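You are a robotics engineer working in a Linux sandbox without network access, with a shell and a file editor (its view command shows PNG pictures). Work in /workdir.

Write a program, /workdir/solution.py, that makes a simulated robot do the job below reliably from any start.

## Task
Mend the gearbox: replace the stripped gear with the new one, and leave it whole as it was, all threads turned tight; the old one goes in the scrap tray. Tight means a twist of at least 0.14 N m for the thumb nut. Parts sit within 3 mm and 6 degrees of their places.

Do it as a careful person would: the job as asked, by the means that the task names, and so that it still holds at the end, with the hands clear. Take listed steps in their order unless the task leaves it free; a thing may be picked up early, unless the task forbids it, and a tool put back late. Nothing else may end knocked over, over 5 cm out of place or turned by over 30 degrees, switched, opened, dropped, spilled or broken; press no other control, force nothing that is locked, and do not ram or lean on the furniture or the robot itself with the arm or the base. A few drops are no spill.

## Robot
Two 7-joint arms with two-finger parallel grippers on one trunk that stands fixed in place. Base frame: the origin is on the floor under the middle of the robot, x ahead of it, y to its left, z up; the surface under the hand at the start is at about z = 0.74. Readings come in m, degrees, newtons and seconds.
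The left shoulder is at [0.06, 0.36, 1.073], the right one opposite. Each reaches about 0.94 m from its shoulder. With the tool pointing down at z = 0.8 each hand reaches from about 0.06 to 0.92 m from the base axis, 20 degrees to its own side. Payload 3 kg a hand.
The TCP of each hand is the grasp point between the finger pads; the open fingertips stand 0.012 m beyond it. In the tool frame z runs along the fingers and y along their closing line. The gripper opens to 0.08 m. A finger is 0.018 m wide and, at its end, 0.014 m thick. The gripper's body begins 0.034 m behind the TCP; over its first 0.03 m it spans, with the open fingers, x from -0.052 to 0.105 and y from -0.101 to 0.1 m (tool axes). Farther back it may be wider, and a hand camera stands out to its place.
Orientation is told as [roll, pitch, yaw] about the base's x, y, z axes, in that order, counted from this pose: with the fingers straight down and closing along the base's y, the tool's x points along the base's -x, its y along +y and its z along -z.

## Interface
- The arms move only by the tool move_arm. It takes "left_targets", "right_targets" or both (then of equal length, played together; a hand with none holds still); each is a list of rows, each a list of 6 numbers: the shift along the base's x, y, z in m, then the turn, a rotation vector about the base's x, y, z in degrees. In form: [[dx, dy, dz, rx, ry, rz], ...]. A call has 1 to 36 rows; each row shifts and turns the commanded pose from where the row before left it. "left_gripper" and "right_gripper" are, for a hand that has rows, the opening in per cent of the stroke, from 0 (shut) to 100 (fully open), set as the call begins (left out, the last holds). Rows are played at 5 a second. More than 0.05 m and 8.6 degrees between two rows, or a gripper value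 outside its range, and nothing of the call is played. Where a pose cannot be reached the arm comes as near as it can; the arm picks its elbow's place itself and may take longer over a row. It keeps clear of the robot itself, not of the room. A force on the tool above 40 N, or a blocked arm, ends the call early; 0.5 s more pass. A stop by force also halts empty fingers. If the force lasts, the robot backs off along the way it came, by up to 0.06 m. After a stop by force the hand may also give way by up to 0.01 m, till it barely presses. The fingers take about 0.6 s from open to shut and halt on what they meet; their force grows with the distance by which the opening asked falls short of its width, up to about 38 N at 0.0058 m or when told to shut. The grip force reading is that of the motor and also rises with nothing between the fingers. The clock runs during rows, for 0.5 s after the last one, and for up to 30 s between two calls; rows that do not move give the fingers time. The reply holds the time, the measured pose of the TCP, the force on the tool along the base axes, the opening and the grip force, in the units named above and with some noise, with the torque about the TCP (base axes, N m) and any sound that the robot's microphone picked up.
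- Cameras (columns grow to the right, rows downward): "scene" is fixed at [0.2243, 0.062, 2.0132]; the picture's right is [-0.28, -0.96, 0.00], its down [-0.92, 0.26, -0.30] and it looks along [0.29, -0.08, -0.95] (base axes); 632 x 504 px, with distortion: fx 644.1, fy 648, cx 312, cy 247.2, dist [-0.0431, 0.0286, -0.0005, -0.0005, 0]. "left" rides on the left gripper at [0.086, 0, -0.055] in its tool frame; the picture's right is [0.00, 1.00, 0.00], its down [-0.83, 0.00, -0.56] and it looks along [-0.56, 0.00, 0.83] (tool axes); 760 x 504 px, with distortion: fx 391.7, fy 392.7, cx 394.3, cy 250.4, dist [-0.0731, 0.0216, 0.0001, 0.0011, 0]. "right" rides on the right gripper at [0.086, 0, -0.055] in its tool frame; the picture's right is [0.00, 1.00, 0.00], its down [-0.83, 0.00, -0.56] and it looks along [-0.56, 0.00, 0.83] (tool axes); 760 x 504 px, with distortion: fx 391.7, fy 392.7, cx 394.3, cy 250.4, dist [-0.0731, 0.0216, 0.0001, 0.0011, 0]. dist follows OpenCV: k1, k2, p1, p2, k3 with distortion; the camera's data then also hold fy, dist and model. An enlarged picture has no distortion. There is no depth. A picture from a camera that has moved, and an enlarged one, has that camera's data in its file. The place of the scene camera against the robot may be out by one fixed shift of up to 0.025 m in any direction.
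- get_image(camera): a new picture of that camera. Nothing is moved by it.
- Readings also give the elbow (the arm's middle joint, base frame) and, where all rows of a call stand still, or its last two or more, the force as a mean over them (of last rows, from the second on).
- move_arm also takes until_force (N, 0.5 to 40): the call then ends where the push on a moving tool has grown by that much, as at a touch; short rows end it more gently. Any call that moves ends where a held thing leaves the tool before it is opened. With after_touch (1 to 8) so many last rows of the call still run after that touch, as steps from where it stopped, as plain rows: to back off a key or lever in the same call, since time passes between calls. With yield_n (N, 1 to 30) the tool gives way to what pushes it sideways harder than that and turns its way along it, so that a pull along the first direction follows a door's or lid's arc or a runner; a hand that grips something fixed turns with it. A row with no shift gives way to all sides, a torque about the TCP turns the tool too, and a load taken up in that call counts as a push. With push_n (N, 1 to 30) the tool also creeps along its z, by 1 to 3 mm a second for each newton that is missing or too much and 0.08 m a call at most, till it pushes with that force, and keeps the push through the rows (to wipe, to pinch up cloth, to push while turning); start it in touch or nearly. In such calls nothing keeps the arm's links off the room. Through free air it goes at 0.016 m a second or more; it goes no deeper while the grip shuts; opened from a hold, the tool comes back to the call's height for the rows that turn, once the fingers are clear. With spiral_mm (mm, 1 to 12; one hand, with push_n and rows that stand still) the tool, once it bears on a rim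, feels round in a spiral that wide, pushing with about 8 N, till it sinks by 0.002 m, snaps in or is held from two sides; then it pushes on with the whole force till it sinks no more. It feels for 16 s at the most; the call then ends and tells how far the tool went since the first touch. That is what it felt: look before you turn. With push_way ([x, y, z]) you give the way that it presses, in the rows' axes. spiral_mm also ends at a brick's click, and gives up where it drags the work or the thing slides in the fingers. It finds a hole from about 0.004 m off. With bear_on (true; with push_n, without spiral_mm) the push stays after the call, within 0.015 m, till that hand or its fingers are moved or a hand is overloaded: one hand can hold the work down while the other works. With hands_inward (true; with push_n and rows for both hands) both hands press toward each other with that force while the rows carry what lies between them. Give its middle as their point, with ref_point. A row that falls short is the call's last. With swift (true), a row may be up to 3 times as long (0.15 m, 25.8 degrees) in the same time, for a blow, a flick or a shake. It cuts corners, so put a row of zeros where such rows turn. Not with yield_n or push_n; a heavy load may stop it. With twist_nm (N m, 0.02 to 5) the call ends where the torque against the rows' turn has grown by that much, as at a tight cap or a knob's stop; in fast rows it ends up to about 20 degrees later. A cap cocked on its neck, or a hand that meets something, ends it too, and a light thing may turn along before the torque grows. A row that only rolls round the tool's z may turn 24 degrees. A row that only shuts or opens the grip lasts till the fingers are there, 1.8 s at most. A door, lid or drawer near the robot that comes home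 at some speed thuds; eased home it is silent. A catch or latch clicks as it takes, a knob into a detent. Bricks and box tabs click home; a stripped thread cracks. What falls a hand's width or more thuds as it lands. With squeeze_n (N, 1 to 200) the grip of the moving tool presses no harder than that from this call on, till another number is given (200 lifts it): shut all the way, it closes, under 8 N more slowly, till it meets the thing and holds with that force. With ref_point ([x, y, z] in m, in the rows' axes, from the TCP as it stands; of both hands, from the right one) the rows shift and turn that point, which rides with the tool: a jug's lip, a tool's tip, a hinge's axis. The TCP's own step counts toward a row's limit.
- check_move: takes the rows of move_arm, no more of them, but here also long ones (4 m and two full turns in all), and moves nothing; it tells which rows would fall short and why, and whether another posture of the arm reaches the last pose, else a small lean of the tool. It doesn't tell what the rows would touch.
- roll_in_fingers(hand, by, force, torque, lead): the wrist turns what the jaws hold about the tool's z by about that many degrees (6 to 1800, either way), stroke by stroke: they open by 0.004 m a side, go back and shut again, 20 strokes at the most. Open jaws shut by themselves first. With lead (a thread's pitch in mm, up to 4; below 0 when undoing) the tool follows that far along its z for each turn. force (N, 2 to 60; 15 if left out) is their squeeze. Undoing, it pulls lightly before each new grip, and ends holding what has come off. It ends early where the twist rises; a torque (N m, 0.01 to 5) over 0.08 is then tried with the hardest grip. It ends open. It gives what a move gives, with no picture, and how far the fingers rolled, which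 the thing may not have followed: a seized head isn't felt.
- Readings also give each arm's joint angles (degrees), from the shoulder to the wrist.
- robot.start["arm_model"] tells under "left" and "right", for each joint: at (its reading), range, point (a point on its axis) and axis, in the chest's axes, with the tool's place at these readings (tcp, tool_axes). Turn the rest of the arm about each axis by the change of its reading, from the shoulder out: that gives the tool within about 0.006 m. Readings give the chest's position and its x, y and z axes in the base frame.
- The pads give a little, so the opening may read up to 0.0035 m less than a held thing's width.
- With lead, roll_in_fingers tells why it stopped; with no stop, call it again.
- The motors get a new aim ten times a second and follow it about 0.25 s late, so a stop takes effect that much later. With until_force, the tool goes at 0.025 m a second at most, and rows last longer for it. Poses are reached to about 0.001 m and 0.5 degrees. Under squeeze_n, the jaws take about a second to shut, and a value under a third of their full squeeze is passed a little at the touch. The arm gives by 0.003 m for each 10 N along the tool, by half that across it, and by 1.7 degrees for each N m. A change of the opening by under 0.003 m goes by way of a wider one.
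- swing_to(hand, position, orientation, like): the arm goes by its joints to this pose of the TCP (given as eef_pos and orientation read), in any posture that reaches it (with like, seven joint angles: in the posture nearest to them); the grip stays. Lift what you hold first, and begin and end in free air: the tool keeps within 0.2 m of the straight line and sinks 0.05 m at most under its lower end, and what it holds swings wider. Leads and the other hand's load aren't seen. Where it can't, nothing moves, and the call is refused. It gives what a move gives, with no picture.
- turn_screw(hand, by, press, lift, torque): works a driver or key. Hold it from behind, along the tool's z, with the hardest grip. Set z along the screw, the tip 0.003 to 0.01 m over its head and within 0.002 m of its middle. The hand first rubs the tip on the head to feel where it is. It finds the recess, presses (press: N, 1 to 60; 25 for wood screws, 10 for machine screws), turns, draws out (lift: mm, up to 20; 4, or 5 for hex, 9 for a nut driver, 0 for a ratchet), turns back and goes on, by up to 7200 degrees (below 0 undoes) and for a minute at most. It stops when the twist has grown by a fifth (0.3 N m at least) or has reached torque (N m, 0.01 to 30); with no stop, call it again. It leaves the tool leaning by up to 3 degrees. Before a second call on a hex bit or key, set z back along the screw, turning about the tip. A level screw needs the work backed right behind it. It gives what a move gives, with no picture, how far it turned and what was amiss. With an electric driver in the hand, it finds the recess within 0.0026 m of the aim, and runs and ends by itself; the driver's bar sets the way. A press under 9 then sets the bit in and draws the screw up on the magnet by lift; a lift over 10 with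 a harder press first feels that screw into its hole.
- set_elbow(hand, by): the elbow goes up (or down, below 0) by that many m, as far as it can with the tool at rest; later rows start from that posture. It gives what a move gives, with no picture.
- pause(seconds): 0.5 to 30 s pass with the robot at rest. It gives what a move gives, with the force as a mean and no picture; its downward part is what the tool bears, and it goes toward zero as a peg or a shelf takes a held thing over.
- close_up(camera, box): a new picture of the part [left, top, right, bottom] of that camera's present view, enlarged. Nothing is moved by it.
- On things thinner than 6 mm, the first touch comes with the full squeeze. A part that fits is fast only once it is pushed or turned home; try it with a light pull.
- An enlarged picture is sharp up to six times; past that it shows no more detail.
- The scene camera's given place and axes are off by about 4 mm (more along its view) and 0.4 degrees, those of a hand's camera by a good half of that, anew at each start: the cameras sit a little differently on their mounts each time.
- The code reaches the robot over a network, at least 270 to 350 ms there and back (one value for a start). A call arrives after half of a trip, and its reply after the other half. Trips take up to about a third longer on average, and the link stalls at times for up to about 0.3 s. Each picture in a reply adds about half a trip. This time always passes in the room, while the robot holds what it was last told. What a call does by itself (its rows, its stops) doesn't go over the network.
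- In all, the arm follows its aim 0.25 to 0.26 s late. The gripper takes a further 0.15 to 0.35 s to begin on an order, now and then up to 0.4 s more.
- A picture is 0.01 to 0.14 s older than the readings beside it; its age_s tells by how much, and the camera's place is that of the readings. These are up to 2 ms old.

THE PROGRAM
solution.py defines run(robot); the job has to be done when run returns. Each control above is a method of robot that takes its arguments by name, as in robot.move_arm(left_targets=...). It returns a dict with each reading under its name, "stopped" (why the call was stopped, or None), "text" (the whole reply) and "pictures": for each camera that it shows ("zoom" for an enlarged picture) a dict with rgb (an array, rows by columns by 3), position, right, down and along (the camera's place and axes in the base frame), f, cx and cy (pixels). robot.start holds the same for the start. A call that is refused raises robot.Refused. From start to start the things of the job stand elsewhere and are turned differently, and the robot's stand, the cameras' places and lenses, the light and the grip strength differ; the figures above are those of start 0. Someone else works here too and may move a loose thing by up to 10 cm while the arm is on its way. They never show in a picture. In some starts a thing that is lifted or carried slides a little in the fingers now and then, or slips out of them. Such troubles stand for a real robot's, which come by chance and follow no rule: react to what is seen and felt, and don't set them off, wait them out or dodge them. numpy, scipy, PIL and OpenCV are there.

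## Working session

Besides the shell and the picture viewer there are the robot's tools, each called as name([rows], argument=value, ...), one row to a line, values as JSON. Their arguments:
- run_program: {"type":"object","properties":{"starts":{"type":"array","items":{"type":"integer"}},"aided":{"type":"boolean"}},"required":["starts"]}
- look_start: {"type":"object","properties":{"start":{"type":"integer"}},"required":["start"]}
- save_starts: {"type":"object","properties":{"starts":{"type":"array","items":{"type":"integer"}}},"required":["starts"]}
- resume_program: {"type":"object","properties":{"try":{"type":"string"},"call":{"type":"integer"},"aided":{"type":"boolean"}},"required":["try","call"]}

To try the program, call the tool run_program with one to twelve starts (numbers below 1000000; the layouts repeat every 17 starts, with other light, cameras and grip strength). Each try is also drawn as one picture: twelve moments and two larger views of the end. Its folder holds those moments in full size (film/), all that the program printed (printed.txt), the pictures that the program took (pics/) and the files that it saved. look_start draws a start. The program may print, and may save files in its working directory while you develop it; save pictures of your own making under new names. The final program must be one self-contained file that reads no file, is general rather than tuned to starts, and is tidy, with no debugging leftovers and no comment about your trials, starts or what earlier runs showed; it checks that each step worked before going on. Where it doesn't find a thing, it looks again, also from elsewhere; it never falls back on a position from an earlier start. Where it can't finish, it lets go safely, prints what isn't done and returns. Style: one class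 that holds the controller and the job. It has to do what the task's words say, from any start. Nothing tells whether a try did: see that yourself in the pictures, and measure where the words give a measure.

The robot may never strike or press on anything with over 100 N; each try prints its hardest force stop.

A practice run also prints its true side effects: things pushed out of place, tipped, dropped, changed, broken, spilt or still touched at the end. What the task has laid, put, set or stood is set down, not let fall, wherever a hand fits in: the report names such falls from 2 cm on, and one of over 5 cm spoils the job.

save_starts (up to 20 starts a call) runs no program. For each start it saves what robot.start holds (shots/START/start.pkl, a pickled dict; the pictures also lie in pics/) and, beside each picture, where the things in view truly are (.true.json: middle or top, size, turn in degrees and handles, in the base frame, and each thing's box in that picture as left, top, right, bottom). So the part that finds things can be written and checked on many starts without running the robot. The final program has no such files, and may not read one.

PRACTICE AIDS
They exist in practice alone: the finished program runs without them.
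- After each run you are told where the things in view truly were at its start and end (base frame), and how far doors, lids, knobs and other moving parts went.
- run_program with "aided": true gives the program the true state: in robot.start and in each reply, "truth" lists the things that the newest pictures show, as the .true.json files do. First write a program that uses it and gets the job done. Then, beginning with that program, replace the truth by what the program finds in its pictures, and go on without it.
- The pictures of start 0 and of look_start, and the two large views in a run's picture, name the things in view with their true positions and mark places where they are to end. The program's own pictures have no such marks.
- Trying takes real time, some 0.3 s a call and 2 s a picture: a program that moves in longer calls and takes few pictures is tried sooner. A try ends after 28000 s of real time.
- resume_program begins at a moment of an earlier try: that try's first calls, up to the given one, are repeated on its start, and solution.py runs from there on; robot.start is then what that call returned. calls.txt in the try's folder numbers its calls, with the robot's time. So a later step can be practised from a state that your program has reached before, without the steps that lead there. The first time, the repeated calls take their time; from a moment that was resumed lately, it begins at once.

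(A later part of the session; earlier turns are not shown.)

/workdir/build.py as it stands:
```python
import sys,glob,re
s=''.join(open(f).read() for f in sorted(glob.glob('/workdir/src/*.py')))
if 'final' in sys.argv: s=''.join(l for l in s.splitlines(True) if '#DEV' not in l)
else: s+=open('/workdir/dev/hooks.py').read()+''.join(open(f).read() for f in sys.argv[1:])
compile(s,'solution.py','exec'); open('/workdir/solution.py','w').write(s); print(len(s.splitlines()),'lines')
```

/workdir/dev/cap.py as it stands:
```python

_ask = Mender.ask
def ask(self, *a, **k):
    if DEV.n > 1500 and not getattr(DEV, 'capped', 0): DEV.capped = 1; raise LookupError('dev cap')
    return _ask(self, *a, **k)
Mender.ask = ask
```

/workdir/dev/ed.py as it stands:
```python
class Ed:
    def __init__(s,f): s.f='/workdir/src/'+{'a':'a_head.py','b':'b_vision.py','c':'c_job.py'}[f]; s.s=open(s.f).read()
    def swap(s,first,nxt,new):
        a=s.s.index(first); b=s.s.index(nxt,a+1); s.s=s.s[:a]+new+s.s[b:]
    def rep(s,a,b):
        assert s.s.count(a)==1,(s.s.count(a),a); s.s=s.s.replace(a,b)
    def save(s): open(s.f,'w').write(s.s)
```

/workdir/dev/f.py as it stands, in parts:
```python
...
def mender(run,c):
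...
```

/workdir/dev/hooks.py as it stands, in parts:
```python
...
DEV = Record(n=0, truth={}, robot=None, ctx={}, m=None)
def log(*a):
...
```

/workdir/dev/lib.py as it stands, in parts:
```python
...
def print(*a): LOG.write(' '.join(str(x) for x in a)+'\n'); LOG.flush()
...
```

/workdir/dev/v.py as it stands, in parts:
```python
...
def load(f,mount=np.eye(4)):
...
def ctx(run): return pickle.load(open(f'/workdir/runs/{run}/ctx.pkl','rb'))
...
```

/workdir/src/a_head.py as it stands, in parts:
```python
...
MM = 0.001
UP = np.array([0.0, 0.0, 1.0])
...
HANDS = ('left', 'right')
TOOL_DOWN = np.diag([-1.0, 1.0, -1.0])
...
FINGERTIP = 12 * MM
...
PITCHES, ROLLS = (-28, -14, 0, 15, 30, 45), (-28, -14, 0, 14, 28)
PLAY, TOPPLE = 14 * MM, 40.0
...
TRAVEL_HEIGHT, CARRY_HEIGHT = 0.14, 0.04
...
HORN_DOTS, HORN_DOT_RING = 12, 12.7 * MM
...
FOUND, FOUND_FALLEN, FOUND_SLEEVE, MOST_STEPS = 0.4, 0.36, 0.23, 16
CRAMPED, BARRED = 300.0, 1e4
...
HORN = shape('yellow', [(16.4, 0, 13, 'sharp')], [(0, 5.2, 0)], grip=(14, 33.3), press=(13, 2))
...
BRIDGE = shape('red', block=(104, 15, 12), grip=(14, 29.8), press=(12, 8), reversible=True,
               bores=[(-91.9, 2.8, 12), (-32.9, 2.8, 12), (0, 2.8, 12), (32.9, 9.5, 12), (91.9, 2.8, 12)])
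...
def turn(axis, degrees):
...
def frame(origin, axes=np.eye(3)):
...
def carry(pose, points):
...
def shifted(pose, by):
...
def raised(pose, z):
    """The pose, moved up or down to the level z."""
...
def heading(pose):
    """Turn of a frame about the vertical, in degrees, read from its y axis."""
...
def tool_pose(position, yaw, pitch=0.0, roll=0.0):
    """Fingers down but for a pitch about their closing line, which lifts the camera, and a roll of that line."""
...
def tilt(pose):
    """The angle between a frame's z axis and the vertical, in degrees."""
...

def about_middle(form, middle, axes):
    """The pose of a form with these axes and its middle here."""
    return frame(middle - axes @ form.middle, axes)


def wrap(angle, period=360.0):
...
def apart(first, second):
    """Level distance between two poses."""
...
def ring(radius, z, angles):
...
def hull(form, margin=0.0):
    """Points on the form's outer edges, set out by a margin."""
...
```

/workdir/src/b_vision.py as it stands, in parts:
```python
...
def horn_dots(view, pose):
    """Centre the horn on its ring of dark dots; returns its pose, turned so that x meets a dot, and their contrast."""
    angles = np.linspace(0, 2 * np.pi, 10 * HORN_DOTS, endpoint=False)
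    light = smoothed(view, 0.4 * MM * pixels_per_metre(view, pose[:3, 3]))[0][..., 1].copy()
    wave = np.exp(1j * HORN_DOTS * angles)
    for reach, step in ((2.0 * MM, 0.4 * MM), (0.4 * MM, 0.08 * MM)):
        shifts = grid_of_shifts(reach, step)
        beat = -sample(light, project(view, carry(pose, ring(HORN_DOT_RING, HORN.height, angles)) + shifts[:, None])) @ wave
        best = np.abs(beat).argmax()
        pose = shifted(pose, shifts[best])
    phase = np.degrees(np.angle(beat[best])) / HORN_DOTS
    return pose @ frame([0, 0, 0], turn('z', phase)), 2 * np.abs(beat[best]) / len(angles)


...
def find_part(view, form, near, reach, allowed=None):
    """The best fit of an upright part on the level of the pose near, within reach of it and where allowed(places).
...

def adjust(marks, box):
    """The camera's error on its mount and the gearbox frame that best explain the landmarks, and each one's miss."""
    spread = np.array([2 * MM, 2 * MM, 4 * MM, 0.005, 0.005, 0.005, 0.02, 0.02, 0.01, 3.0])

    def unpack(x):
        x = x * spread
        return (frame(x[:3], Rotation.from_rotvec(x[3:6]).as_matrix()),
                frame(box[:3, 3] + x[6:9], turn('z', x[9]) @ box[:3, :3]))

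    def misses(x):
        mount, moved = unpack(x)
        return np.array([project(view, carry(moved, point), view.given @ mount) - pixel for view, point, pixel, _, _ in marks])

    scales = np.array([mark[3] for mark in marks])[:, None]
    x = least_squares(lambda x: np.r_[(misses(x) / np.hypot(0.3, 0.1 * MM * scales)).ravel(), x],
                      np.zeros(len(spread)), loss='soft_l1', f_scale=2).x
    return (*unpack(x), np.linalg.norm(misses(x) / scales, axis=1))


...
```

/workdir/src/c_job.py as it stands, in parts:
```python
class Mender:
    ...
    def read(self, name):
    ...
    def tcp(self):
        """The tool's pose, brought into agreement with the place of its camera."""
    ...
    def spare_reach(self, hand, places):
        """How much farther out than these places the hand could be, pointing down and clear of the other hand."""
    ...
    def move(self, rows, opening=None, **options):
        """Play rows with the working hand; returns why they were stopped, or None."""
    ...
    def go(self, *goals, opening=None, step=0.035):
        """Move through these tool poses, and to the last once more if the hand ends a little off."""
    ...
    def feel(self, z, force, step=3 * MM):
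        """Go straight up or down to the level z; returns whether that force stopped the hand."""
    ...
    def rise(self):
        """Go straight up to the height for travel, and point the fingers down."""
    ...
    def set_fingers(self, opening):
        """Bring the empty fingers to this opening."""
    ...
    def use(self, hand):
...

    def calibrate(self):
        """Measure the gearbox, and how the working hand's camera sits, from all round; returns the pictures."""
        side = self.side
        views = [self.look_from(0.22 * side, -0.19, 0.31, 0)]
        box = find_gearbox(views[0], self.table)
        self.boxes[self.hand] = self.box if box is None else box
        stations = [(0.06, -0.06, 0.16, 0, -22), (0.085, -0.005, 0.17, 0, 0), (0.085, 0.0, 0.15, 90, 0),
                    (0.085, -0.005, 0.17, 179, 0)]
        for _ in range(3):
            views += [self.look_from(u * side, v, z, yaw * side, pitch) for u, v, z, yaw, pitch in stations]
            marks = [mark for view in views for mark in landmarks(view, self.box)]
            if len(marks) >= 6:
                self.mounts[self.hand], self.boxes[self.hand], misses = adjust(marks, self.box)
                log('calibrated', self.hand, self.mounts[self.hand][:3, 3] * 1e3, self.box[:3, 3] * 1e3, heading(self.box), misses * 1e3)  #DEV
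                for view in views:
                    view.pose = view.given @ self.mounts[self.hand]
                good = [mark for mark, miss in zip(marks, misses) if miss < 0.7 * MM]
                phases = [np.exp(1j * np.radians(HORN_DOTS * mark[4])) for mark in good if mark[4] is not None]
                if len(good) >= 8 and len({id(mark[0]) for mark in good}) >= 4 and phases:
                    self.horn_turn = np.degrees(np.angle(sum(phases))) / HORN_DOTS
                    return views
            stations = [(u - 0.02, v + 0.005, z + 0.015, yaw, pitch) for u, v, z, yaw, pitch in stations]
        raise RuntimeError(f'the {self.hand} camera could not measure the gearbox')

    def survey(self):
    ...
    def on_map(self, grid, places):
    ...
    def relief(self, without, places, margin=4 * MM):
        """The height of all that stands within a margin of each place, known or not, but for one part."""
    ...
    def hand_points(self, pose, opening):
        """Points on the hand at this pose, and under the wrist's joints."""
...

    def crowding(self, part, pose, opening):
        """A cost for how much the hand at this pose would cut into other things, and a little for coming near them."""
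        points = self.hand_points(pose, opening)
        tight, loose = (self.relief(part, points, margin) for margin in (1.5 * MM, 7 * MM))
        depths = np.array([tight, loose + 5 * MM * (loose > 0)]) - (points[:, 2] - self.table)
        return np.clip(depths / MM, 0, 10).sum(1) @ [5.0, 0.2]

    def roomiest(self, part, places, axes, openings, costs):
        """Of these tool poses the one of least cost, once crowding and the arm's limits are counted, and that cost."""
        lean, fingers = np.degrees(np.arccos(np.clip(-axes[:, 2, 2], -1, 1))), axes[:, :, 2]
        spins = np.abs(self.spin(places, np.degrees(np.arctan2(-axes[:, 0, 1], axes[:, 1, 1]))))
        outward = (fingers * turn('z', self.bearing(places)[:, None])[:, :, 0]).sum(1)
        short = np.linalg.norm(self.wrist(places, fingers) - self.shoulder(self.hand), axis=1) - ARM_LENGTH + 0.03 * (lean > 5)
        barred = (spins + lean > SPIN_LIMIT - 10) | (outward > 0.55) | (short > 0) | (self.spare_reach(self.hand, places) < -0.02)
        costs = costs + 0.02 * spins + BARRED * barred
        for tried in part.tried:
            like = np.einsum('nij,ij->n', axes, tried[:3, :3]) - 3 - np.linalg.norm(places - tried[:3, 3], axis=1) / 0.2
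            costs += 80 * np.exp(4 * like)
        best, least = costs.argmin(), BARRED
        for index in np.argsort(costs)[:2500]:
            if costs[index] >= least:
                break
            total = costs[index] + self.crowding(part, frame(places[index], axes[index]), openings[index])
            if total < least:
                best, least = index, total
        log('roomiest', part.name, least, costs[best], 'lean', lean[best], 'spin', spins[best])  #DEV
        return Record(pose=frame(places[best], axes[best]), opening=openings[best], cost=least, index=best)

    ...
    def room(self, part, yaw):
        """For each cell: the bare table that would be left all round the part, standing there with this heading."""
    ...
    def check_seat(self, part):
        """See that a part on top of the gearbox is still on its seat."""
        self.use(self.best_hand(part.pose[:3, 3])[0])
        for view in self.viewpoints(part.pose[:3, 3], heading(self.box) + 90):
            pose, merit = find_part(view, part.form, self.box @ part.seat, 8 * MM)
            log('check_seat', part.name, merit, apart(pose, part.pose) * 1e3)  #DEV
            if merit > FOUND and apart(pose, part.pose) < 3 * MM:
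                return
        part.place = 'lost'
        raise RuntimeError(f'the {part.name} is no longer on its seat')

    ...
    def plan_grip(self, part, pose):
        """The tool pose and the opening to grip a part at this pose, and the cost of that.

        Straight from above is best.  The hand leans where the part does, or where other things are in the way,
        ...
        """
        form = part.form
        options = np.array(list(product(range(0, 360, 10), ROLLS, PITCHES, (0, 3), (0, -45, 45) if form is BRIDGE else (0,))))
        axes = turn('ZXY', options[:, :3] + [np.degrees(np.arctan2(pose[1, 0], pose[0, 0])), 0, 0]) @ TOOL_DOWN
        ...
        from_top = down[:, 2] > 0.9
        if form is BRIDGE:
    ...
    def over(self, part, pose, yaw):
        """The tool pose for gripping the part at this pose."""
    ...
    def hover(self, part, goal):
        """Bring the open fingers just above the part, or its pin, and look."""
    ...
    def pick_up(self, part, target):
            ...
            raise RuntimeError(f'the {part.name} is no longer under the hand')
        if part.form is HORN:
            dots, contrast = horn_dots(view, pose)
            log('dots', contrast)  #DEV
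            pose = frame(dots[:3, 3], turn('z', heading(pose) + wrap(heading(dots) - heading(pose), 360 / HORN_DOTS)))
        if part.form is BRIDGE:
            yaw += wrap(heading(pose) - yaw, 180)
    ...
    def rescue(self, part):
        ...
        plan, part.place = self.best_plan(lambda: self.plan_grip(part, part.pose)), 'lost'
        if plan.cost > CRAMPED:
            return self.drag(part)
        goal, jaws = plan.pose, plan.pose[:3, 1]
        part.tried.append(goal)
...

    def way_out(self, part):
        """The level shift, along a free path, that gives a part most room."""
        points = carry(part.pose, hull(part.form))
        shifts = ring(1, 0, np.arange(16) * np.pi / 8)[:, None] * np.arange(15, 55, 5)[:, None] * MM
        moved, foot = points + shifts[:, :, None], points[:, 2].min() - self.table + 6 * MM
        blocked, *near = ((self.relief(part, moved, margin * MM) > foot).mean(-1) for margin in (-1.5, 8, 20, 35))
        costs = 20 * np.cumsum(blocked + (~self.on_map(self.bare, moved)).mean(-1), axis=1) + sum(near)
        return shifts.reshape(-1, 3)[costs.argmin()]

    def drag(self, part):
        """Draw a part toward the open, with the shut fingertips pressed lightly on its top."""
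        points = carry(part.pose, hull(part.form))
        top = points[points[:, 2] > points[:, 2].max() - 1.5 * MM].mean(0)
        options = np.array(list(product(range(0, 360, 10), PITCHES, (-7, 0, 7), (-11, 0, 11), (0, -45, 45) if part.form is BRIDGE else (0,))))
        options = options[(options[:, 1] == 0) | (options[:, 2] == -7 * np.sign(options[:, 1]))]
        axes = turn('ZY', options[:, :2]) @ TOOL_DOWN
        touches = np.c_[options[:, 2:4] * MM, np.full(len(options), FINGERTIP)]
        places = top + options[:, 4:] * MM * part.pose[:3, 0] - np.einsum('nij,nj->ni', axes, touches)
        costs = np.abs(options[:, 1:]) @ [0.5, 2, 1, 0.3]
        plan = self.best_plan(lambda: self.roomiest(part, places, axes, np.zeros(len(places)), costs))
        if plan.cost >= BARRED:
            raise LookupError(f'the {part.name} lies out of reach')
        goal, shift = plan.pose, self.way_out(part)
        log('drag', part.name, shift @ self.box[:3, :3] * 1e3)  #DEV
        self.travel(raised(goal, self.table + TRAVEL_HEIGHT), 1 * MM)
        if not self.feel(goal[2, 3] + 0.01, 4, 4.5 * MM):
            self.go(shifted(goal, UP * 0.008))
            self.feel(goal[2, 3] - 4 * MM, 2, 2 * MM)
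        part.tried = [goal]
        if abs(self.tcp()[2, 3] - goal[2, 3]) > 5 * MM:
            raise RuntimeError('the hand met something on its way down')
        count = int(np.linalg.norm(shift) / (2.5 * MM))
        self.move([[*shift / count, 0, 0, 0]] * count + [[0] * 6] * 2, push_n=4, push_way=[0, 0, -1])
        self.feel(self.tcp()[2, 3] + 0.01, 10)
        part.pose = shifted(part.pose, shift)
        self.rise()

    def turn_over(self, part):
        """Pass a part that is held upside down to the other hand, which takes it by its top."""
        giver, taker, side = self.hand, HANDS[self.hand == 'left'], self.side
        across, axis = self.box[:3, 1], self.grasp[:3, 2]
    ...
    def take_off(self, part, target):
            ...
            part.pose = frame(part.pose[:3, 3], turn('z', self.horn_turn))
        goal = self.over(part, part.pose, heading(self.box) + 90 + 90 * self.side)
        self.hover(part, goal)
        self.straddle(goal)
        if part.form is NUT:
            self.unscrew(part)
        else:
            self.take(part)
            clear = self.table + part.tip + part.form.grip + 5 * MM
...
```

```bash
cd /workdir && cp -r src dev/src_v4 && python - <<'E'
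exec(open('/workdir/dev/ed.py').read())
e=Ed('b')
e.rep('''def adjust(marks, box):
    """The camera's error on its mount and the gearbox frame that best explain the landmarks, and each one's miss."""
    spread = np.array([2 * MM, 2 * MM, 4 * MM, 0.005, 0.005, 0.005, 0.02, 0.02, 0.01, 3.0])
''','''def adjust(marks, box, level_doubt):
    """The camera's error on its mount and the gearbox frame that best explain the landmarks, and each one's miss."""
    spread = np.array([2 * MM, 2 * MM, 4 * MM, 0.005, 0.005, 0.005, 0.02, 0.02, level_doubt, 3.0])
''')
e.rep('''"""Centre the horn on its ring of dark dots; returns its pose, turned so that x meets a dot, and their contrast."""''',
      '''"""Centre the horn on its ring of dots; returns its pose, turned so that x meets the nearest dot, and their contrast."""''')
e.save()
e=Ed('c')
e.swap("            if len(marks) >= 6:\n","            stations = [(u - 0.02",'''            if len(marks) >= 6:
                _, self.boxes[self.hand], misses = adjust(marks, self.box, 10 * MM)
                log('calibrated', self.hand, _[:3, 3] * 1e3, self.box[:3, 3] * 1e3, heading(self.box), misses * 1e3)  #DEV
                good = [mark for mark, miss in zip(marks, misses) if miss < 0.7 * MM]
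                phases = [np.exp(1j * np.radians(HORN_DOTS * mark[4])) for mark in good if mark[4] is not None]
                if len(good) >= 8 and len({id(mark[0]) for mark in good}) >= 4 and phases:
                    self.horn_turn = np.degrees(np.angle(sum(phases))) / HORN_DOTS
                    self.mounts[self.hand], self.boxes[self.hand], _ = adjust(good, self.touched_box(), 0.3 * MM)
                    log('calibrated', self.hand, self.mounts[self.hand][:3, 3] * 1e3, self.box[:3, 3] * 1e3, heading(self.box), _ * 1e3)  #DEV
                    for view in views:
                        view.pose = view.given @ self.mounts[self.hand]
                    return views
''')
e.rep('''    def calibrate(self):
''','''    def touched_box(self):
        """The gearbox frame, at the level that a light touch of the fingertips on the horn gives."""
        goal = tool_pose(carry(self.box @ self.parts[0].seat, UP * (HORN.height + FINGERTIP)), heading(self.box) + 90 + 90 * self.side)
        self.travel(shifted(goal, UP * 0.02), 2 * MM)
        self.set_fingers(2 * MM)
        if not self.feel(goal[2, 3] - 0.01, 3, 1.5 * MM):
            raise RuntimeError('the horn is not where it was seen')
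        log('touch', (self.tcp() - goal)[2, 3] * 1e3, self.read('contact_force'))  #DEV
        box = shifted(self.box, UP * (self.tcp() - goal)[2, 3])
        self.rise()
        return box

    def calibrate(self):
''')
e.rep('''            pose, merit = find_part(view, part.form, self.box @ part.seat, 8 * MM)
            log('check_seat', part.name, merit, apart(pose, part.pose) * 1e3)  #DEV
            if merit > FOUND and apart(pose, part.pose) < 3 * MM:
''','''            log('check_seat', part.name, find_part(view, part.form, self.box @ part.seat, 2 * MM)[1])  #DEV
            if find_part(view, part.form, self.box @ part.seat, 2 * MM)[1] > FOUND:
''')
e.rep('''            dots, contrast = horn_dots(view, pose)
            log('dots', contrast)  #DEV
            pose = frame(dots[:3, 3], turn('z', heading(pose) + wrap(heading(dots) - heading(pose), 360 / HORN_DOTS)))
''','''            pose, _ = horn_dots(view, pose)
            log('dots', _)  #DEV
''')
e.rep('''        if part.form is HORN:
            part.pose = frame(part.pose[:3, 3], turn('z', self.horn_turn))
        goal = self.over(part, part.pose, heading(self.box) + 90 + 90 * self.side)
        self.hover(part, goal)
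''','''        goal = self.over(part, part.pose, heading(self.box) + 90 + 90 * self.side)
        view = self.hover(part, goal)
        if part.form is HORN:
            dots, _ = horn_dots(view, frame(part.pose[:3, 3], turn('z', self.horn_turn)))
            log('dots', _, wrap(heading(dots) - self.horn_turn))  #DEV
            part.pose = frame(part.pose[:3, 3], dots[:3, :3])
''')
e.rep('''    def crowding(self, part, pose, opening):
        """A cost for how much the hand at this pose would cut into other things, and a little for coming near them."""
        points = self.hand_points(pose, opening)
''','''    def crowding(self, part, pose, opening, sweep=np.zeros(3)):
        """A cost for how much the hand, swept on from this pose, would cut into other things or come near them."""
        shifts = np.linspace(0 * sweep, sweep, int(np.linalg.norm(sweep) / 0.015) + 1)
        points = (self.hand_points(pose, opening) + shifts[:, None]).reshape(-1, 3)
''')
e.rep("return np.clip(depths / MM, 0, 10).sum(1) @ [5.0, 0.2]","return np.clip(depths / MM, 0, 10).sum(1) @ [5.0, 0.2 / len(shifts)]")
e.rep("def roomiest(self, part, places, axes, openings, costs):","def roomiest(self, part, places, axes, openings, costs, sweep=np.zeros(3)):")
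e.rep("frame(places[index], axes[index]), openings[index])","frame(places[index], axes[index]), openings[index], sweep)")
e.rep('''        if plan.cost > CRAMPED:
            return self.drag(part)
        goal, jaws''','''        if plan.cost > CRAMPED and self.drag(part):
            return
        if plan.cost >= BARRED:
            raise LookupError(f'the {part.name} lies out of reach')
        goal, jaws''')
e.swap("    def way_out(","    def turn_over(",'''    def way_out(self, part):
        """The level shift, along a free path, to where a hand has room and reach to grip a part from straight above."""
        points, middle = carry(part.pose, hull(part.form)), carry(part.pose, part.form.middle)
        shifts = ring(1, 0, np.arange(16) * np.pi / 8)[:, None] * np.arange(15, 180, 15)[:, None] * MM
        moved, foot = points + shifts[:, :, None], points[:, 2].min() - self.table + 6 * MM
        blocked = (self.relief(part, moved, -1.5 * MM) > foot) | ~self.on_map(self.bare, moved)
        shifts, yaws = shifts.reshape(-1, 3), heading(part.pose) + np.arange(0, 360, 180 if part.form is BRIDGE else 45)
        reach = np.max([self.spare_reach(hand, middle + shifts) for hand in HANDS], axis=0)
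        crowding = [min(self.crowding(part, tool_pose(middle + shift + UP * 8 * MM, yaw), 2 * part.form.radius + PLAY) for yaw in yaws)
                    for shift in shifts]
        costs = 2e4 * (np.cumsum(blocked.mean(-1), axis=1).ravel() + np.maximum(0.03 - reach, 0)) + crowding
        return shifts[np.argmin(costs + 500 * np.linalg.norm(shifts, axis=1))]

    def drag(self, part):
        """Draw a part toward the open, the shut fingertips pressed lightly on its top; returns whether there was room."""
        points = carry(part.pose, hull(part.form))
        top = points[points[:, 2] > points[:, 2].max() - 1.5 * MM].mean(0)
        options = np.array(list(product(range(0, 360, 10), PITCHES, (-7, 0, 7), (-11, 0, 11), along_bar(part.form))))
        options = options[(options[:, 1] == 0) | (options[:, 2] == -7 * np.sign(options[:, 1]))]
        axes = turn('ZY', options[:, :2]) @ TOOL_DOWN
        touches = np.c_[options[:, 2:4] * MM, np.full(len(options), FINGERTIP)]
        places = top + options[:, 4:] * MM * part.pose[:3, 0] - np.einsum('nij,nj->ni', axes, touches)
        costs, working = np.abs(options[:, 1:]) @ [0.5, 2, 1, 0.3], self.hand
        for shift in self.way_out(part) * [[1], [0.5], [0.25]]:
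            plan = self.best_plan(lambda: self.roomiest(part, places, axes, np.zeros(len(places)), costs, shift))
            if plan.cost < CRAMPED:
                break
        else:
            self.use(working)
            return False
        goal, count = plan.pose, int(np.linalg.norm(shift) / (2.5 * MM))
        log('drag', part.name, shift @ self.box[:3, :3] * 1e3)  #DEV
        part.tried = [goal]
        self.travel(raised(goal, self.table + TRAVEL_HEIGHT), 1 * MM)
        if not self.feel(goal[2, 3] + 0.01, 4, 4.5 * MM):
            self.go(shifted(goal, UP * 0.008))
            self.feel(goal[2, 3] - 4 * MM, 2, 2 * MM)
        if abs(self.tcp()[2, 3] - goal[2, 3]) > 5 * MM:
            raise RuntimeError('the hand met something on its way down')
        self.move([[*shift / count, 0, 0, 0]] * count + [[0] * 6] * 2, push_n=4, push_way=[0, 0, -1])
        self.feel(self.tcp()[2, 3] + 0.01, 10)
        part.pose = shifted(part.pose, shift)
        self.rise()
        return True

''')
e.rep("(0, 3), (0, -45, 45) if form is BRIDGE else (0,))))","(0, 3), along_bar(form))))")
e.save()
e=Ed('a')
e.rep("def about_middle(",'''def along_bar(form):
    """How far from its middle, in mm, a part may be taken."""
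    return (0,) if form.block is None else (0, -45, 45)


def about_middle(''')
e.save()
E
cat > /tmp/t.py <<'E'
exec(open('/workdir/dev/f.py').read())
import pickle
for run,name in (('023_start10','bridge'),('023_start4','new gear')):
    C=ctx(run); n=[k for k in sorted(C) if 'found' in C[k]][-2]; m=mender(run,C[n]); st=pickle.load(open(f'/workdir/shots/{int(run.split("start")[1])}/start.pkl','rb'))
    m.robot=Record(start=st); m.reply=st; m.boxes=dict.fromkeys(HANDS,m.box); part=[p for p in m.parts if p.name==name][0]; part.pose=C[n]['found']['pose']
    t=time.time(); s=m.way_out(part); print(run, carry(np.linalg.inv(m.box),part.pose[:3,3])*1e3, s@m.box[:3,:3]*1e3, time.time()-t)
    m.use=lambda h:setattr(m,'hand',h)
    class Stop(Exception): pass
    def travel(goal,*a): print('  drag with',m.hand,'tilt',tilt(goal),'heading',heading(goal)-heading(m.box),time.time()-t); raise Stop
    m.travel=travel; bp=m.best_plan
    def best_plan(f):
        p=bp(f); print('  plan',p.cost); return p
    m.best_plan=best_plan
    try: print(m.drag(part))
    except Stop: pass
    part.pose=shifted(part.pose,s); print('  after',); m.best_plan(lambda:m.plan_grip(part,part.pose))
E
python /tmp/t.py
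```

```text
023_start10 [-5.03 96.49 -0.35] [133.02 -23.05   0.  ] 2.83937406539917
  plan 1.5785521191359089
  drag with right tilt 179.99999914622634 heading 242.67000378410552 6.060736179351807
  after
  plan 6.6395633335699715
023_start4 [ -4.62 102.66  19.01] [ -7.73 -44.33   0.  ] 7.826632976531982
  plan 93.79470167562467
  drag with right tilt 150.00000000000003 heading 252.61259469775297 15.736278057098389
  after
  plan 80.48934531969783
```

```bash
cd /workdir && python build.py dev/drop.py dev/cap.py
```

```text
1974 lines
```

run_program(starts=[9,10,12,13,14,16], aided=true)

```text
start 9: the program ran to its end; ended at 2262 s after 923 calls; force stops 0; side effects: none; picture: runs/024_start9/film.png
truly, at the start (base frame, m): new gear middle [0.675, -0.131, 0.749], turned 21.0 degrees; blue gear middle [0.775, -0.001, 0.792], turned -103.0 degrees; output gear middle [0.768, -0.033, 0.81], turned -103.0 degrees; red bridge middle [0.775, -0.001, 0.81], turned -103.0 degrees; thumb nut middle [0.795, 0.089, 0.822], turned -103.0 degrees; thumb nut middle [0.755, -0.09, 0.822], turned -103.0 degrees; round horn middle [0.768, -0.033, 0.826], turned -103.0 degrees; stripped gear middle [0.782, 0.032, 0.781], turned -103.0 degrees; scrap tray top [0.812, 0.187, 0.744], turned -118.0 degrees; lithium cell middle [0.616, -0.366, 0.778], turned -103.0 degrees; lithium cell middle [0.577, -0.357, 0.778], turned -103.0 degrees; lithium cell middle [0.655, -0.374, 0.778], turned -103.0 degrees; lithium cell middle [0.538, -0.348, 0.778], turned -103.0 degrees; lithium cell middle [0.605, -0.412, 0.778], turned -103.0 degrees; lithium cell middle [0.566, -0.404, 0.778], turned -103.0 degrees; lithium cell middle [0.644, -0.421, 0.778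], turned -103.0 degrees
truly, at the end (base frame, m): new gear middle [0.782, 0.031, 0.781], turned 11.0 degrees; blue gear middle [0.775, 0.0, 0.792], turned -144.0 degrees; output gear middle [0.768, -0.033, 0.81], turned 64.0 degrees; red bridge middle [0.775, 0.0, 0.81], turned -103.0 degrees; thumb nut middle [0.795, 0.089, 0.822], turned 14.0 degrees; thumb nut middle [0.755, -0.09, 0.822], turned 143.0 degrees; round horn middle [0.768, -0.033, 0.826], turned -102.0 degrees; stripped gear middle [0.811, 0.182, 0.753], turned -58.0 degrees; scrap tray top [0.812, 0.187, 0.744], turned -118.0 degrees; pack lid middle [0.497, -0.574, 0.749], turned -103.0 degrees; lithium cell middle [0.527, -0.395, 0.778], turned -103.0 degrees; lithium cell middle [0.566, -0.404, 0.778], turned -103.0 degrees; orange frame middle [0.585, -0.593, 0.749], turned -103.0 degrees; lithium cell middle [0.538, -0.348, 0.778], turned -103.0 degrees; lithium cell middle [0.605, -0.412, 0.778], turned -103.0 degrees; lithium cell middle [0.577, -0.357, 0.778], turned -103.0 degrees
let fall; trying again
let fall; trying again
let fall; trying again
let fall; trying again
let fall; trying again
let fall; trying again
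let fall; trying again
The gearbox is mended.

start 10: the program ran to its end; ended at 36 s after 18 calls; force stops 0; side effects: none; picture: runs/024_start10/film.png
truly, at the start (base frame, m): new gear middle [0.631, -0.252, 0.749], turned -132.0 degrees; spacer sleeve middle [0.732, -0.068, 0.796], turned -103.0 degrees; blue gear middle [0.725, -0.101, 0.792], turned -103.0 degrees; output gear middle [0.718, -0.133, 0.81], turned -103.0 degrees; red bridge middle [0.725, -0.101, 0.81], turned -103.0 degrees; thumb nut middle [0.745, -0.011, 0.822], turned -103.0 degrees; thumb nut middle [0.705, -0.19, 0.822], turned -103.0 degrees; round horn middle [0.718, -0.133, 0.826], turned -103.0 degrees; stripped gear middle [0.732, -0.068, 0.781], turned -103.0 degrees; scrap tray top [0.769, 0.083, 0.744], turned -2.0 degrees; lithium cell middle [0.488, -0.448, 0.778], turned -103.0 degrees; motor driver module middle [0.67, 0.305, 0.76], turned -13.0 degrees; scrap tray middle [0.769, 0.083, 0.751], turned -2.0 degrees; lithium cell middle [0.527, -0.457, 0.778], turned -103.0 degrees; lithium cell middle [0.477, -0.495, 0.778], turned -103.0 degrees; lithium cell middle [0.566, -0.466, 0.778], turned -103.0 degrees
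truly, at the end (base frame, m): new gear middle [0.631, -0.252, 0.749], turned -132.0 degrees; spacer sleeve middle [0.732, -0.068, 0.796], turned -103.0 degrees; blue gear middle [0.725, -0.101, 0.792], turned -103.0 degrees; output gear middle [0.718, -0.133, 0.81], turned -103.0 degrees; red bridge middle [0.725, -0.101, 0.81], turned -103.0 degrees; thumb nut middle [0.745, -0.011, 0.822], turned -103.0 degrees; thumb nut middle [0.705, -0.19, 0.822], turned -103.0 degrees; round horn middle [0.718, -0.133, 0.826], turned -103.0 degrees; stripped gear middle [0.732, -0.068, 0.781], turned -103.0 degrees; scrap tray top [0.769, 0.083, 0.744], turned -2.0 degrees; lithium cell middle [0.477, -0.495, 0.778], turned -103.0 degrees; lithium cell middle [0.516, -0.504, 0.778], turned -103.0 degrees; lithium cell middle [0.488, -0.448, 0.778], turned -103.0 degrees; lithium cell middle [0.527, -0.457, 0.778], turned -103.0 degrees; lithium cell middle [0.555, -0.512, 0.778], turned -103.0 degrees; lithium cell middle [0.566, -0.466, 0.778], turned -103.0 degrees
Stopped: the left hand did not arrive (out of reach). Not done or not confirmed: horn to the table, right nut to the table, left nut to the table, bridge to the table, output gear to the table, blue gear to the table, sleeve to the table, stripped gear to the tray, new gear to the seat, sleeve to the seat, blue gear to the seat, output gear to the seat, bridge to the seat, left nut to the seat, right nut to the seat, horn to the seat

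start 12: the program ran to its end; ended at 1684 s after 722 calls; force stops 1, the hardest at 40 N; side effects: pan nut0 on the floor; picture: runs/024_start12/film.png
truly, at the start (base frame, m): new gear middle [0.58, -0.104, 0.749], turned 70.0 degrees; blue gear middle [0.675, -0.101, 0.792], turned -103.0 degrees; output gear middle [0.668, -0.133, 0.81], turned -103.0 degrees; red bridge middle [0.675, -0.101, 0.81], turned -103.0 degrees; thumb nut middle [0.695, -0.011, 0.822], turned -103.0 degrees; thumb nut middle [0.655, -0.191, 0.822], turned -103.0 degrees; round horn middle [0.668, -0.133, 0.826], turned -103.0 degrees; stripped gear middle [0.682, -0.069, 0.781], turned -103.0 degrees; scrap tray top [0.64, 0.071, 0.744], turned -118.0 degrees; motor driver module middle [0.62, 0.305, 0.76], turned -13.0 degrees; lithium cell middle [0.555, -0.475, 0.778], turned -103.0 degrees; lithium cell middle [0.516, -0.466, 0.778], turned -103.0 degrees; red fuse middle [0.68, 0.292, 0.758], turned -13.0 degrees; lithium cell middle [0.477, -0.457, 0.778], turned -103.0 degrees; radio module middle [0.632, 0.358, 0.761], turned -103.0 degrees; lithium cell middle [0.544, -0.521, 0.778], turned -103.0 degrees
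truly, at the end (base frame, m): new gear middle [0.682, -0.069, 0.781], turned 130.0 degrees; blue gear middle [0.675, -0.101, 0.792], turned -113.0 degrees; output gear middle [0.668, -0.133, 0.81], turned -159.0 degrees; red bridge middle [0.675, -0.1, 0.81], turned -103.0 degrees; thumb nut middle [0.408, 0.026, 0.006], turned 139.0 degrees; thumb nut middle [0.597, -0.232, 0.746], turned -65.0 degrees; round horn middle [0.723, -0.142, 0.746], turned -78.0 degrees; stripped gear middle [0.638, 0.076, 0.753], turned -57.0 degrees; scrap tray top [0.638, 0.072, 0.744], turned -116.0 degrees; lithium cell middle [0.427, -0.495, 0.778], turned -103.0 degrees; lithium cell middle [0.466, -0.504, 0.778], turned -103.0 degrees; lithium cell middle [0.505, -0.513, 0.778], turned -103.0 degrees; lithium cell middle [0.438, -0.448, 0.778], turned -103.0 degrees; lithium cell middle [0.477, -0.457, 0.778], turned -103.0 degrees; lithium cell middle [0.516, -0.466, 0.778], turned -103.0 degrees; lithium cell middle [0.544, -0.521, 0.778], turned -103.0 degrees
let fall; trying again
let fall; trying again
let fall; trying again
the right hand did not arrive (out of reach); trying again
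the right hand did not arrive (stopped in row 3 (right hand): the force on the tool passed its limit at 40 N (the readings are from after the stop) (hand on the other arm); the commanded pose is now the measured one); trying again
let fall; trying again
let fall; trying again
the output gear is no longer under the hand; trying again
let fall; trying again
let fall; trying again
Stopped: the left nut is nowhere to be seen. Not done or not confirmed: left nut to the seat, right nut to the seat, horn to the seat, stripped gear to the tray

start 13: the program ran to its end; ended at 622 s after 257 calls; force stops 0; side effects: none; picture: runs/024_start13/film.png
truly, at the start (base frame, m): new gear middle [0.621, -0.057, 0.749], turned 150.0 degrees; blue gear middle [0.725, -0.001, 0.792], turned -103.0 degrees; output gear middle [0.718, -0.033, 0.81], turned -103.0 degrees; red bridge middle [0.725, -0.001, 0.81], turned -103.0 degrees; thumb nut middle [0.745, 0.089, 0.822], turned -103.0 degrees; thumb nut middle [0.705, -0.09, 0.822], turned -103.0 degrees; round horn middle [0.718, -0.033, 0.826], turned -103.0 degrees; stripped gear middle [0.732, 0.032, 0.781], turned -103.0 degrees; scrap tray top [0.697, 0.176, 0.744], turned -20.0 degrees; lithium cell middle [0.488, -0.348, 0.778], turned -103.0 degrees; lithium cell middle [0.527, -0.357, 0.778], turned -103.0 degrees; lithium cell middle [0.566, -0.366, 0.778], turned -103.0 degrees; lithium cell middle [0.605, -0.374, 0.778], turned -103.0 degrees; lithium cell middle [0.477, -0.395, 0.778], turned -103.0 degrees; lithium cell middle [0.516, -0.404, 0.778], turned -103.0 degrees; lithium cell middle [0.555, -0.412, 0.778], turned -103.0 degrees
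truly, at the end (base frame, m): new gear middle [0.571, 0.019, 0.749], turned 155.0 degrees; spacer sleeve middle [0.732, 0.032, 0.796], turned -103.0 degrees; blue gear middle [0.843, -0.041, 0.75], turned -120.0 degrees; output gear middle [0.887, -0.084, 0.758], turned -103.0 degrees; red bridge middle [0.545, -0.165, 0.746], turned -88.0 degrees; thumb nut middle [0.81, 0.237, 0.746], turned -92.0 degrees; thumb nut middle [0.65, -0.13, 0.746], turned -49.0 degrees; round horn middle [0.629, 0.031, 0.746], turned -163.0 degrees; stripped gear middle [0.732, 0.032, 0.781], turned -103.0 degrees; scrap tray top [0.697, 0.176, 0.744], turned -20.0 degrees; pack lid middle [0.447, -0.574, 0.749], turned -103.0 degrees; lithium cell middle [0.477, -0.395, 0.778], turned -103.0 degrees; lithium cell middle [0.516, -0.404, 0.778], turned -103.0 degrees; orange frame middle [0.535, -0.593, 0.749], turned -103.0 degrees; lithium cell middle [0.555, -0.412, 0.778], turned -103.0 degrees; lithium cell middle [0.488, -0.348, 0.778], turned -103.0 degrees
let fall; trying again
the bridge did not come to stand on the table; trying again
let fall; trying again
let fall; trying again
Stopped: the blue gear lies out of reach. Not done or not confirmed: blue gear to the table, sleeve to the table, stripped gear to the tray, new gear to the seat, sleeve to the seat, blue gear to the seat, output gear to the seat, bridge to the seat, left nut to the seat, right nut to the seat, horn to the seat

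start 14: the program ran to its end; ended at 2622 s after 1010 calls; force stops 0; side effects: none; picture: runs/024_start14/film.png
truly, at the start (base frame, m): new gear middle [0.785, -0.112, 0.749], turned -84.0 degrees; blue gear middle [0.725, -0.001, 0.792], turned -103.0 degrees; output gear middle [0.718, -0.033, 0.81], turned -103.0 degrees; red bridge middle [0.725, -0.001, 0.81], turned -103.0 degrees; thumb nut middle [0.745, 0.089, 0.822], turned -103.0 degrees; thumb nut middle [0.705, -0.091, 0.822], turned -103.0 degrees; round horn middle [0.718, -0.033, 0.826], turned -103.0 degrees; stripped gear middle [0.732, 0.031, 0.781], turned -103.0 degrees; scrap tray top [0.617, 0.028, 0.744], turned -78.0 degrees; lithium cell middle [0.605, -0.375, 0.778], turned -103.0 degrees; lithium cell middle [0.566, -0.366, 0.778], turned -103.0 degrees; lithium cell middle [0.527, -0.357, 0.778], turned -103.0 degrees; lithium cell middle [0.594, -0.421, 0.778], turned -103.0 degrees; lithium cell middle [0.555, -0.413, 0.778], turned -103.0 degrees; lithium cell middle [0.488, -0.348, 0.778], turned -103.0 degrees; lithium cell middle [0.516, -0.404, 0.778], turned -103.0 degrees
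truly, at the end (base frame, m): new gear middle [0.732, 0.032, 0.781], turned -167.0 degrees; spacer sleeve middle [0.732, 0.032, 0.796], turned 70.0 degrees; blue gear middle [0.725, -0.001, 0.792], turned -80.0 degrees; output gear middle [0.718, -0.033, 0.81], turned -103.0 degrees; red bridge middle [0.725, 0.0, 0.81], turned -103.0 degrees; thumb nut middle [0.745, 0.089, 0.822], turned 5.0 degrees; thumb nut middle [0.705, -0.091, 0.822], turned -119.0 degrees; round horn middle [0.718, -0.033, 0.826], turned -133.0 degrees; stripped gear middle [0.614, 0.026, 0.753], turned 87.0 degrees; scrap tray top [0.617, 0.028, 0.744], turned -78.0 degrees; pack lid middle [0.447, -0.574, 0.749], turned -103.0 degrees; lithium cell middle [0.477, -0.395, 0.778], turned -103.0 degrees; lithium cell middle [0.516, -0.404, 0.778], turned -103.0 degrees; orange frame middle [0.535, -0.594, 0.749], turned -103.0 degrees; lithium cell middle [0.555, -0.413, 0.778], turned -103.0 degrees; lithium cell middle [0.488, -0.348, 0.778], turned -103.0 degrees
let fall; trying again
let fall; trying again
let fall; trying again
let fall; trying again
let fall; trying again
the bridge slipped out of the fingers; trying again
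let fall; trying again
The gearbox is mended.

start 16: the program crashed; ended at 2252 s after 966 calls; force stops 10, the hardest at 51 N; side effects: none; picture: runs/024_start16/film.png
truly, at the start (base frame, m): new gear middle [0.611, -0.114, 0.749], turned 119.0 degrees; spacer sleeve middle [0.732, 0.032, 0.796], turned -103.0 degrees; blue gear middle [0.725, -0.001, 0.792], turned -103.0 degrees; output gear middle [0.718, -0.033, 0.81], turned -103.0 degrees; red bridge middle [0.725, -0.001, 0.81], turned -103.0 degrees; thumb nut middle [0.745, 0.089, 0.822], turned -103.0 degrees; thumb nut middle [0.705, -0.09, 0.822], turned -103.0 degrees; round horn middle [0.718, -0.033, 0.826], turned -103.0 degrees; stripped gear middle [0.732, 0.032, 0.781], turned -103.0 degrees; scrap tray top [0.657, 0.199, 0.744], turned -103.0 degrees; lithium cell middle [0.605, -0.374, 0.778], turned -103.0 degrees; lithium cell middle [0.566, -0.366, 0.778], turned -103.0 degrees; lithium cell middle [0.527, -0.357, 0.778], turned -103.0 degrees; lithium cell middle [0.594, -0.421, 0.778], turned -103.0 degrees; lithium cell middle [0.555, -0.412, 0.778], turned -103.0 degrees; lithium cell middle [0.488, -0.348, 0.778], turned -103.0 degrees
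truly, at the end (base frame, m): new gear middle [0.732, 0.031, 0.781], turned 116.0 degrees; blue gear middle [0.725, 0.0, 0.792], turned -162.0 degrees; output gear middle [0.718, -0.033, 0.81], turned 75.0 degrees; red bridge middle [0.725, -0.001, 0.81], turned -102.0 degrees; thumb nut middle [0.745, 0.089, 0.822], turned -113.0 degrees; thumb nut middle [0.705, -0.09, 0.822], turned 61.0 degrees; round horn middle [0.532, -0.325, 0.757], turned 77.0 degrees; stripped gear middle [0.654, 0.196, 0.753], turned -58.0 degrees; scrap tray top [0.656, 0.2, 0.744], turned -101.0 degrees; scrap tray middle [0.656, 0.2, 0.751], turned -101.0 degrees; gearbox leaflet middle [0.948, 0.037, 0.873], turned -112.0 degrees; lithium cell middle [0.566, -0.366, 0.778], turned -103.0 degrees; lithium cell middle [0.605, -0.374, 0.778], turned -103.0 degrees; lithium cell middle [0.527, -0.357, 0.778], turned -103.0 degrees; lithium cell middle [0.488, -0.348, 0.778], turned -103.0 degrees; silver thumb nut middle [0.71, -0.387, 0.746], turned -103.0 degrees
 hand): the force on the tool passed its limit at 49 N (the readings are from after the stop) (hand on the other arm); the commanded pose is now the measured one); trying again
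the right hand did not arrive (stopped in row 9 (left hand): the force on the tool passed its limit at 51 N (the readings are from after the stop) (hand on the other arm); the commanded pose is now the measured one); trying again
the right hand did not arrive (stopped in row 11 (right hand): the force on the tool passed its limit at 51 N (the readings are from after the stop) (hand on the other arm); the commanded pose is now the measured one); trying again
the right hand did not arrive (stopped in row 11 (left hand): the force on the tool passed its limit at 48 N (the readings are from after the stop) (hand on the other arm); the commanded pose is now the measured one); trying again
the right hand did not arrive (out of reach); trying again
the right hand did not arrive (out of reach); trying again
the right hand did not arrive (out of reach); trying again
the right hand did not arrive (out of reach); trying again
Stopped: the horn could not be brought to the seat. Not done or not confirmed: horn to the seat, right nut to the seat, left nut to the seat, stripped gear to the tray
Traceback (most recent call last):
  File "solution.py", line 1836, in run
    Mender(robot).mend()
    ~~~~~~~~~~~~~~~~~~^^
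  File "solution.py", line 1831, in mend
    self.wind_up()
    ~~~~~~~~~~~~^^
  File "solution.py", line 1815, in wind_up
    self.rest()
    ~~~~~~~~~^^
  File "solution.py", line 974, in rest
    self.travel(goal) if self.hand in self.boxes else self.go(goal)
    ~~~~~~~~~~~^^^^^^
  File "solution.py", line 931, in travel
    return self.go(*([raised(goal, level)] if goal[2, 3] < level else []), goal, opening=opening)
           ~~~~~~~^^^^^^^^^^^^^^^^^^^^^^^^^^^^^^^^^^^^^^^^^^^^^^^^^^^^^^^^^^^^^^^^^^^^^^^^^^^^^^^
  File "solution.py", line 907, in go
    raise RuntimeError(f'the {self.hand} hand did not arrive ({stopped or "out of reach"})')
RuntimeError: the right hand did not arrive (stopped in row 2 (left hand): the force on the tool passed its limit at 40 N (the readings are from after the stop) (hand on the other arm); the commanded pose is now the measured one)
```

```bash
cd /workdir/runs; grep -h '^touch' 024*/log.txt | tr '\n' ';'; echo; for r in 024_start*/; do echo "$r $(grep '^calibrated' $r/log.txt | sed 's/\[ */[/g; s/ *\]/]/g' | awk '{print $2,$8}' | tr '\n' ' ') | $(grep '^press_home' $r/log.txt | awk '{printf "%.1f ", $NF}')"; done; grep -n -m1 -B26 -A6 'other arm' 024_start12/log.txt | grep -v 'steady\|look \[' | cut -c1-175
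```

```text
touch -0.32 [0.4 1.1 0.4];touch -0.29 [ 0.4 -0.7  0.6];touch -0.47 [-0.6  0.  -0.4];touch 0.09 [ 0.5 -0.2  0.4];touch -1.03 [-0.7 -0.5  0.8];touch -1.33 [-0.4  0.5  0.2];touch 0.02 [-0.4  0.2  0.6];touch 0.88 [ 0.8  0.1 -0.7];touch -0.54 [-0.7 -0.3  0.2];touch -1.52 [-0.8 -0.4  0.3];
024_start10/ left 739.83]  | 
024_start12/ left 739.32] left 739.07] right 739.94] right 739.72]  | 0.1 0.4 1.6 -0.1 0.2 
024_start13/ left 739.28] left 738.93] right 739.66] right 739.73]  | 
024_start14/ left 739.58] left 738.77] right 740.73] right 739.64]  | 0.3 0.5 1.5 0.1 -0.2 0.5 0.2 -0.1 
024_start16/ left 739.23] left 739.24] right 739.37] right 740.05]  | -0.3 0.7 1.1 -0.7 0.1 0.4 -0.0 
024_start9/ left 739.64] left 739.24] right 741.27] right 740.09]  | -0.4 0.4 1.0 -0.3 -0.4 0.3 -0.1 -0.6 
279-roomiest left nut 147.89 117.59 lean 14.00 spin 64.53
280-plan left nut [170   0 -14   0   0] lift 6.05 width 21.12 down [-0.23 -0.01 -0.97] left 121.87
281-roomiest left nut 151.66 121.49 lean 14.00 spin 93.56
282-plan left nut [170   0 -14   0   0] lift 6.70 width 21.12 down [-0.23 -0.01 -0.97] left 121.87
283-  214 452.0 r5 gripper=43.9 squeeze=200 [-87.8  58.7 141. ] y-10.1 j60 F[1 0 0] T0.02 w35.4 g0 
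284-  215 457.6 r24 until=4 [-89.2  57.6  32.4] y-10.2 j63 F[ 0  0 -1] T0.0 w35.4 g0 
285-  216 458.8 r1  [-87.9  58.3  33.6] y-9.9 j62 F[0 0 0] T0.01 w35.4 g0 
286-  217 461.1 r7 until=3 [-89.3  57.7  14.1] y-9.9 j62 F[ 0  0 -1] T-0.02 w35.4 g0 
287-  218 462.9 r1 gripper=0 squeeze=30 [-89.2  57.9  14.1] y-9.9 j62 F[-1  1  0] T0.0 w20.9 g28 
288-  219 470.8 r35 until=15 [-88.8  58.3 172. ] y-9.9 j58 F[ 0 -1  0] T0.01 w20.9 g28 
289-  220 478.6 r35  [-27.4 -99.8 210.7] y-90.1 j-202 F[ 1  0 -1] T-0.01 w20.9 g28 
290-  221 480.9 r10  [ -58.4 -108.2  211. ] y-90.3 j-208 F[0 1 0] T-0.03 w20.9 g28  right hand out of reach, approached as far as the arm can: row 7 (row 7: joint 2, 7 at its 
291-  222 482.0 r4  [ -60.8 -109.   210.9] y-90.6 j-209 F[0 0 1] T0.02 w20.9 g28  right hand out of reach, approached as far as the arm can: row 1 (row 1: joint 2, 7 at its en
292-  223 485.5 l12 gripper=43.2 squeeze=200 [-252.8 -151.8  201.5] y-0.1 j24 F[ 0  0 -1] T0.0 w34.5 g0 
293-  224 489.3 l15  [-106.3 -120.2  204.7] y0.0 j-61 F[0 0 0] T-0.02 w34.5 g0 
294-  225 492.4 l11 until=3 [ -77.9 -112.6  201.4] y0.0 j-62 F[0 0 0] T0.06 w34.5 g0 
295-handover miss [-0.4   1.47 -0.7 ]
296-  226 493.8 l0 seconds=0.5 [ -77.8 -112.6  201.5] y0.0 j-62 F[-1  0 -1] T-0.02 w34.5 g0 
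298-  228 496.3 l1 gripper=0 squeeze=30 [ -78.1 -112.3  203. ] y-0.1 j-62 F[-2  0  6] T0.0 w21.9 g28 
299-  229 498.6 r1 gripper=43.5 squeeze=200 [ -61.1 -109.6  208.8] y-90.6 j-209 F[ 1 -1 -1] T-0.01 w34.8 g0 
300-  230 500.1 r9  [ -25.2 -103.1  243.8] y-91.5 j-209 F[ 0 -1  0] T0.0 w34.8 g0  right hand out of reach, approached as far as the arm can: row 3 (row 3: joint 2, 7 at its e
301-TROUBLE the right hand did not arrive (out of reach)
302-  231 501.3 r1 gripper=56 squeeze=200 [ -25.5 -103.2  243.7] y-91.5 j-209 F[0 0 0] T0.01 w44.7 g0 
303-  232 503.4 r6  [ -24.8 -103.7  246. ] y-92.0 j-199 F[4 1 5] T-0.01 w44.7 g0 
304-== left nut lost -> table
305:  233 504.7 r7 gripper=100 squeeze=200 [-37.5 -81.9 234.9] y-94.1 j-199 F[ 0 -2  1] T0.0 w49.2 g0 row 3 (right hand): F passed its limit at 40 N (the readings are from aft
306-TROUBLE the right hand did not arrive (stopped in row 3 (right hand): the force on the tool passed its limit at 40 N (the readings are from after the stop) (hand on the ot
307-  234 506.2 r1 gripper=74 squeeze=200 [-37.7 -81.3 234.5] y-94.3 j-198 F[0 0 0] T-0.06 w58.9 g0 
308-== left nut lost -> table
309-  235 508.4 r6 gripper=100 squeeze=200 [-111.4   63.   138.1] y-122.0 j-192 F[0 0 0] T0.0 w80.0 g0 
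310-  236 509.8 r0 seconds=0.5 [-110.8   63.8  138.4] y-122.0 j-192 F[0 1 0] T-0.02 w80.0 g0 
```

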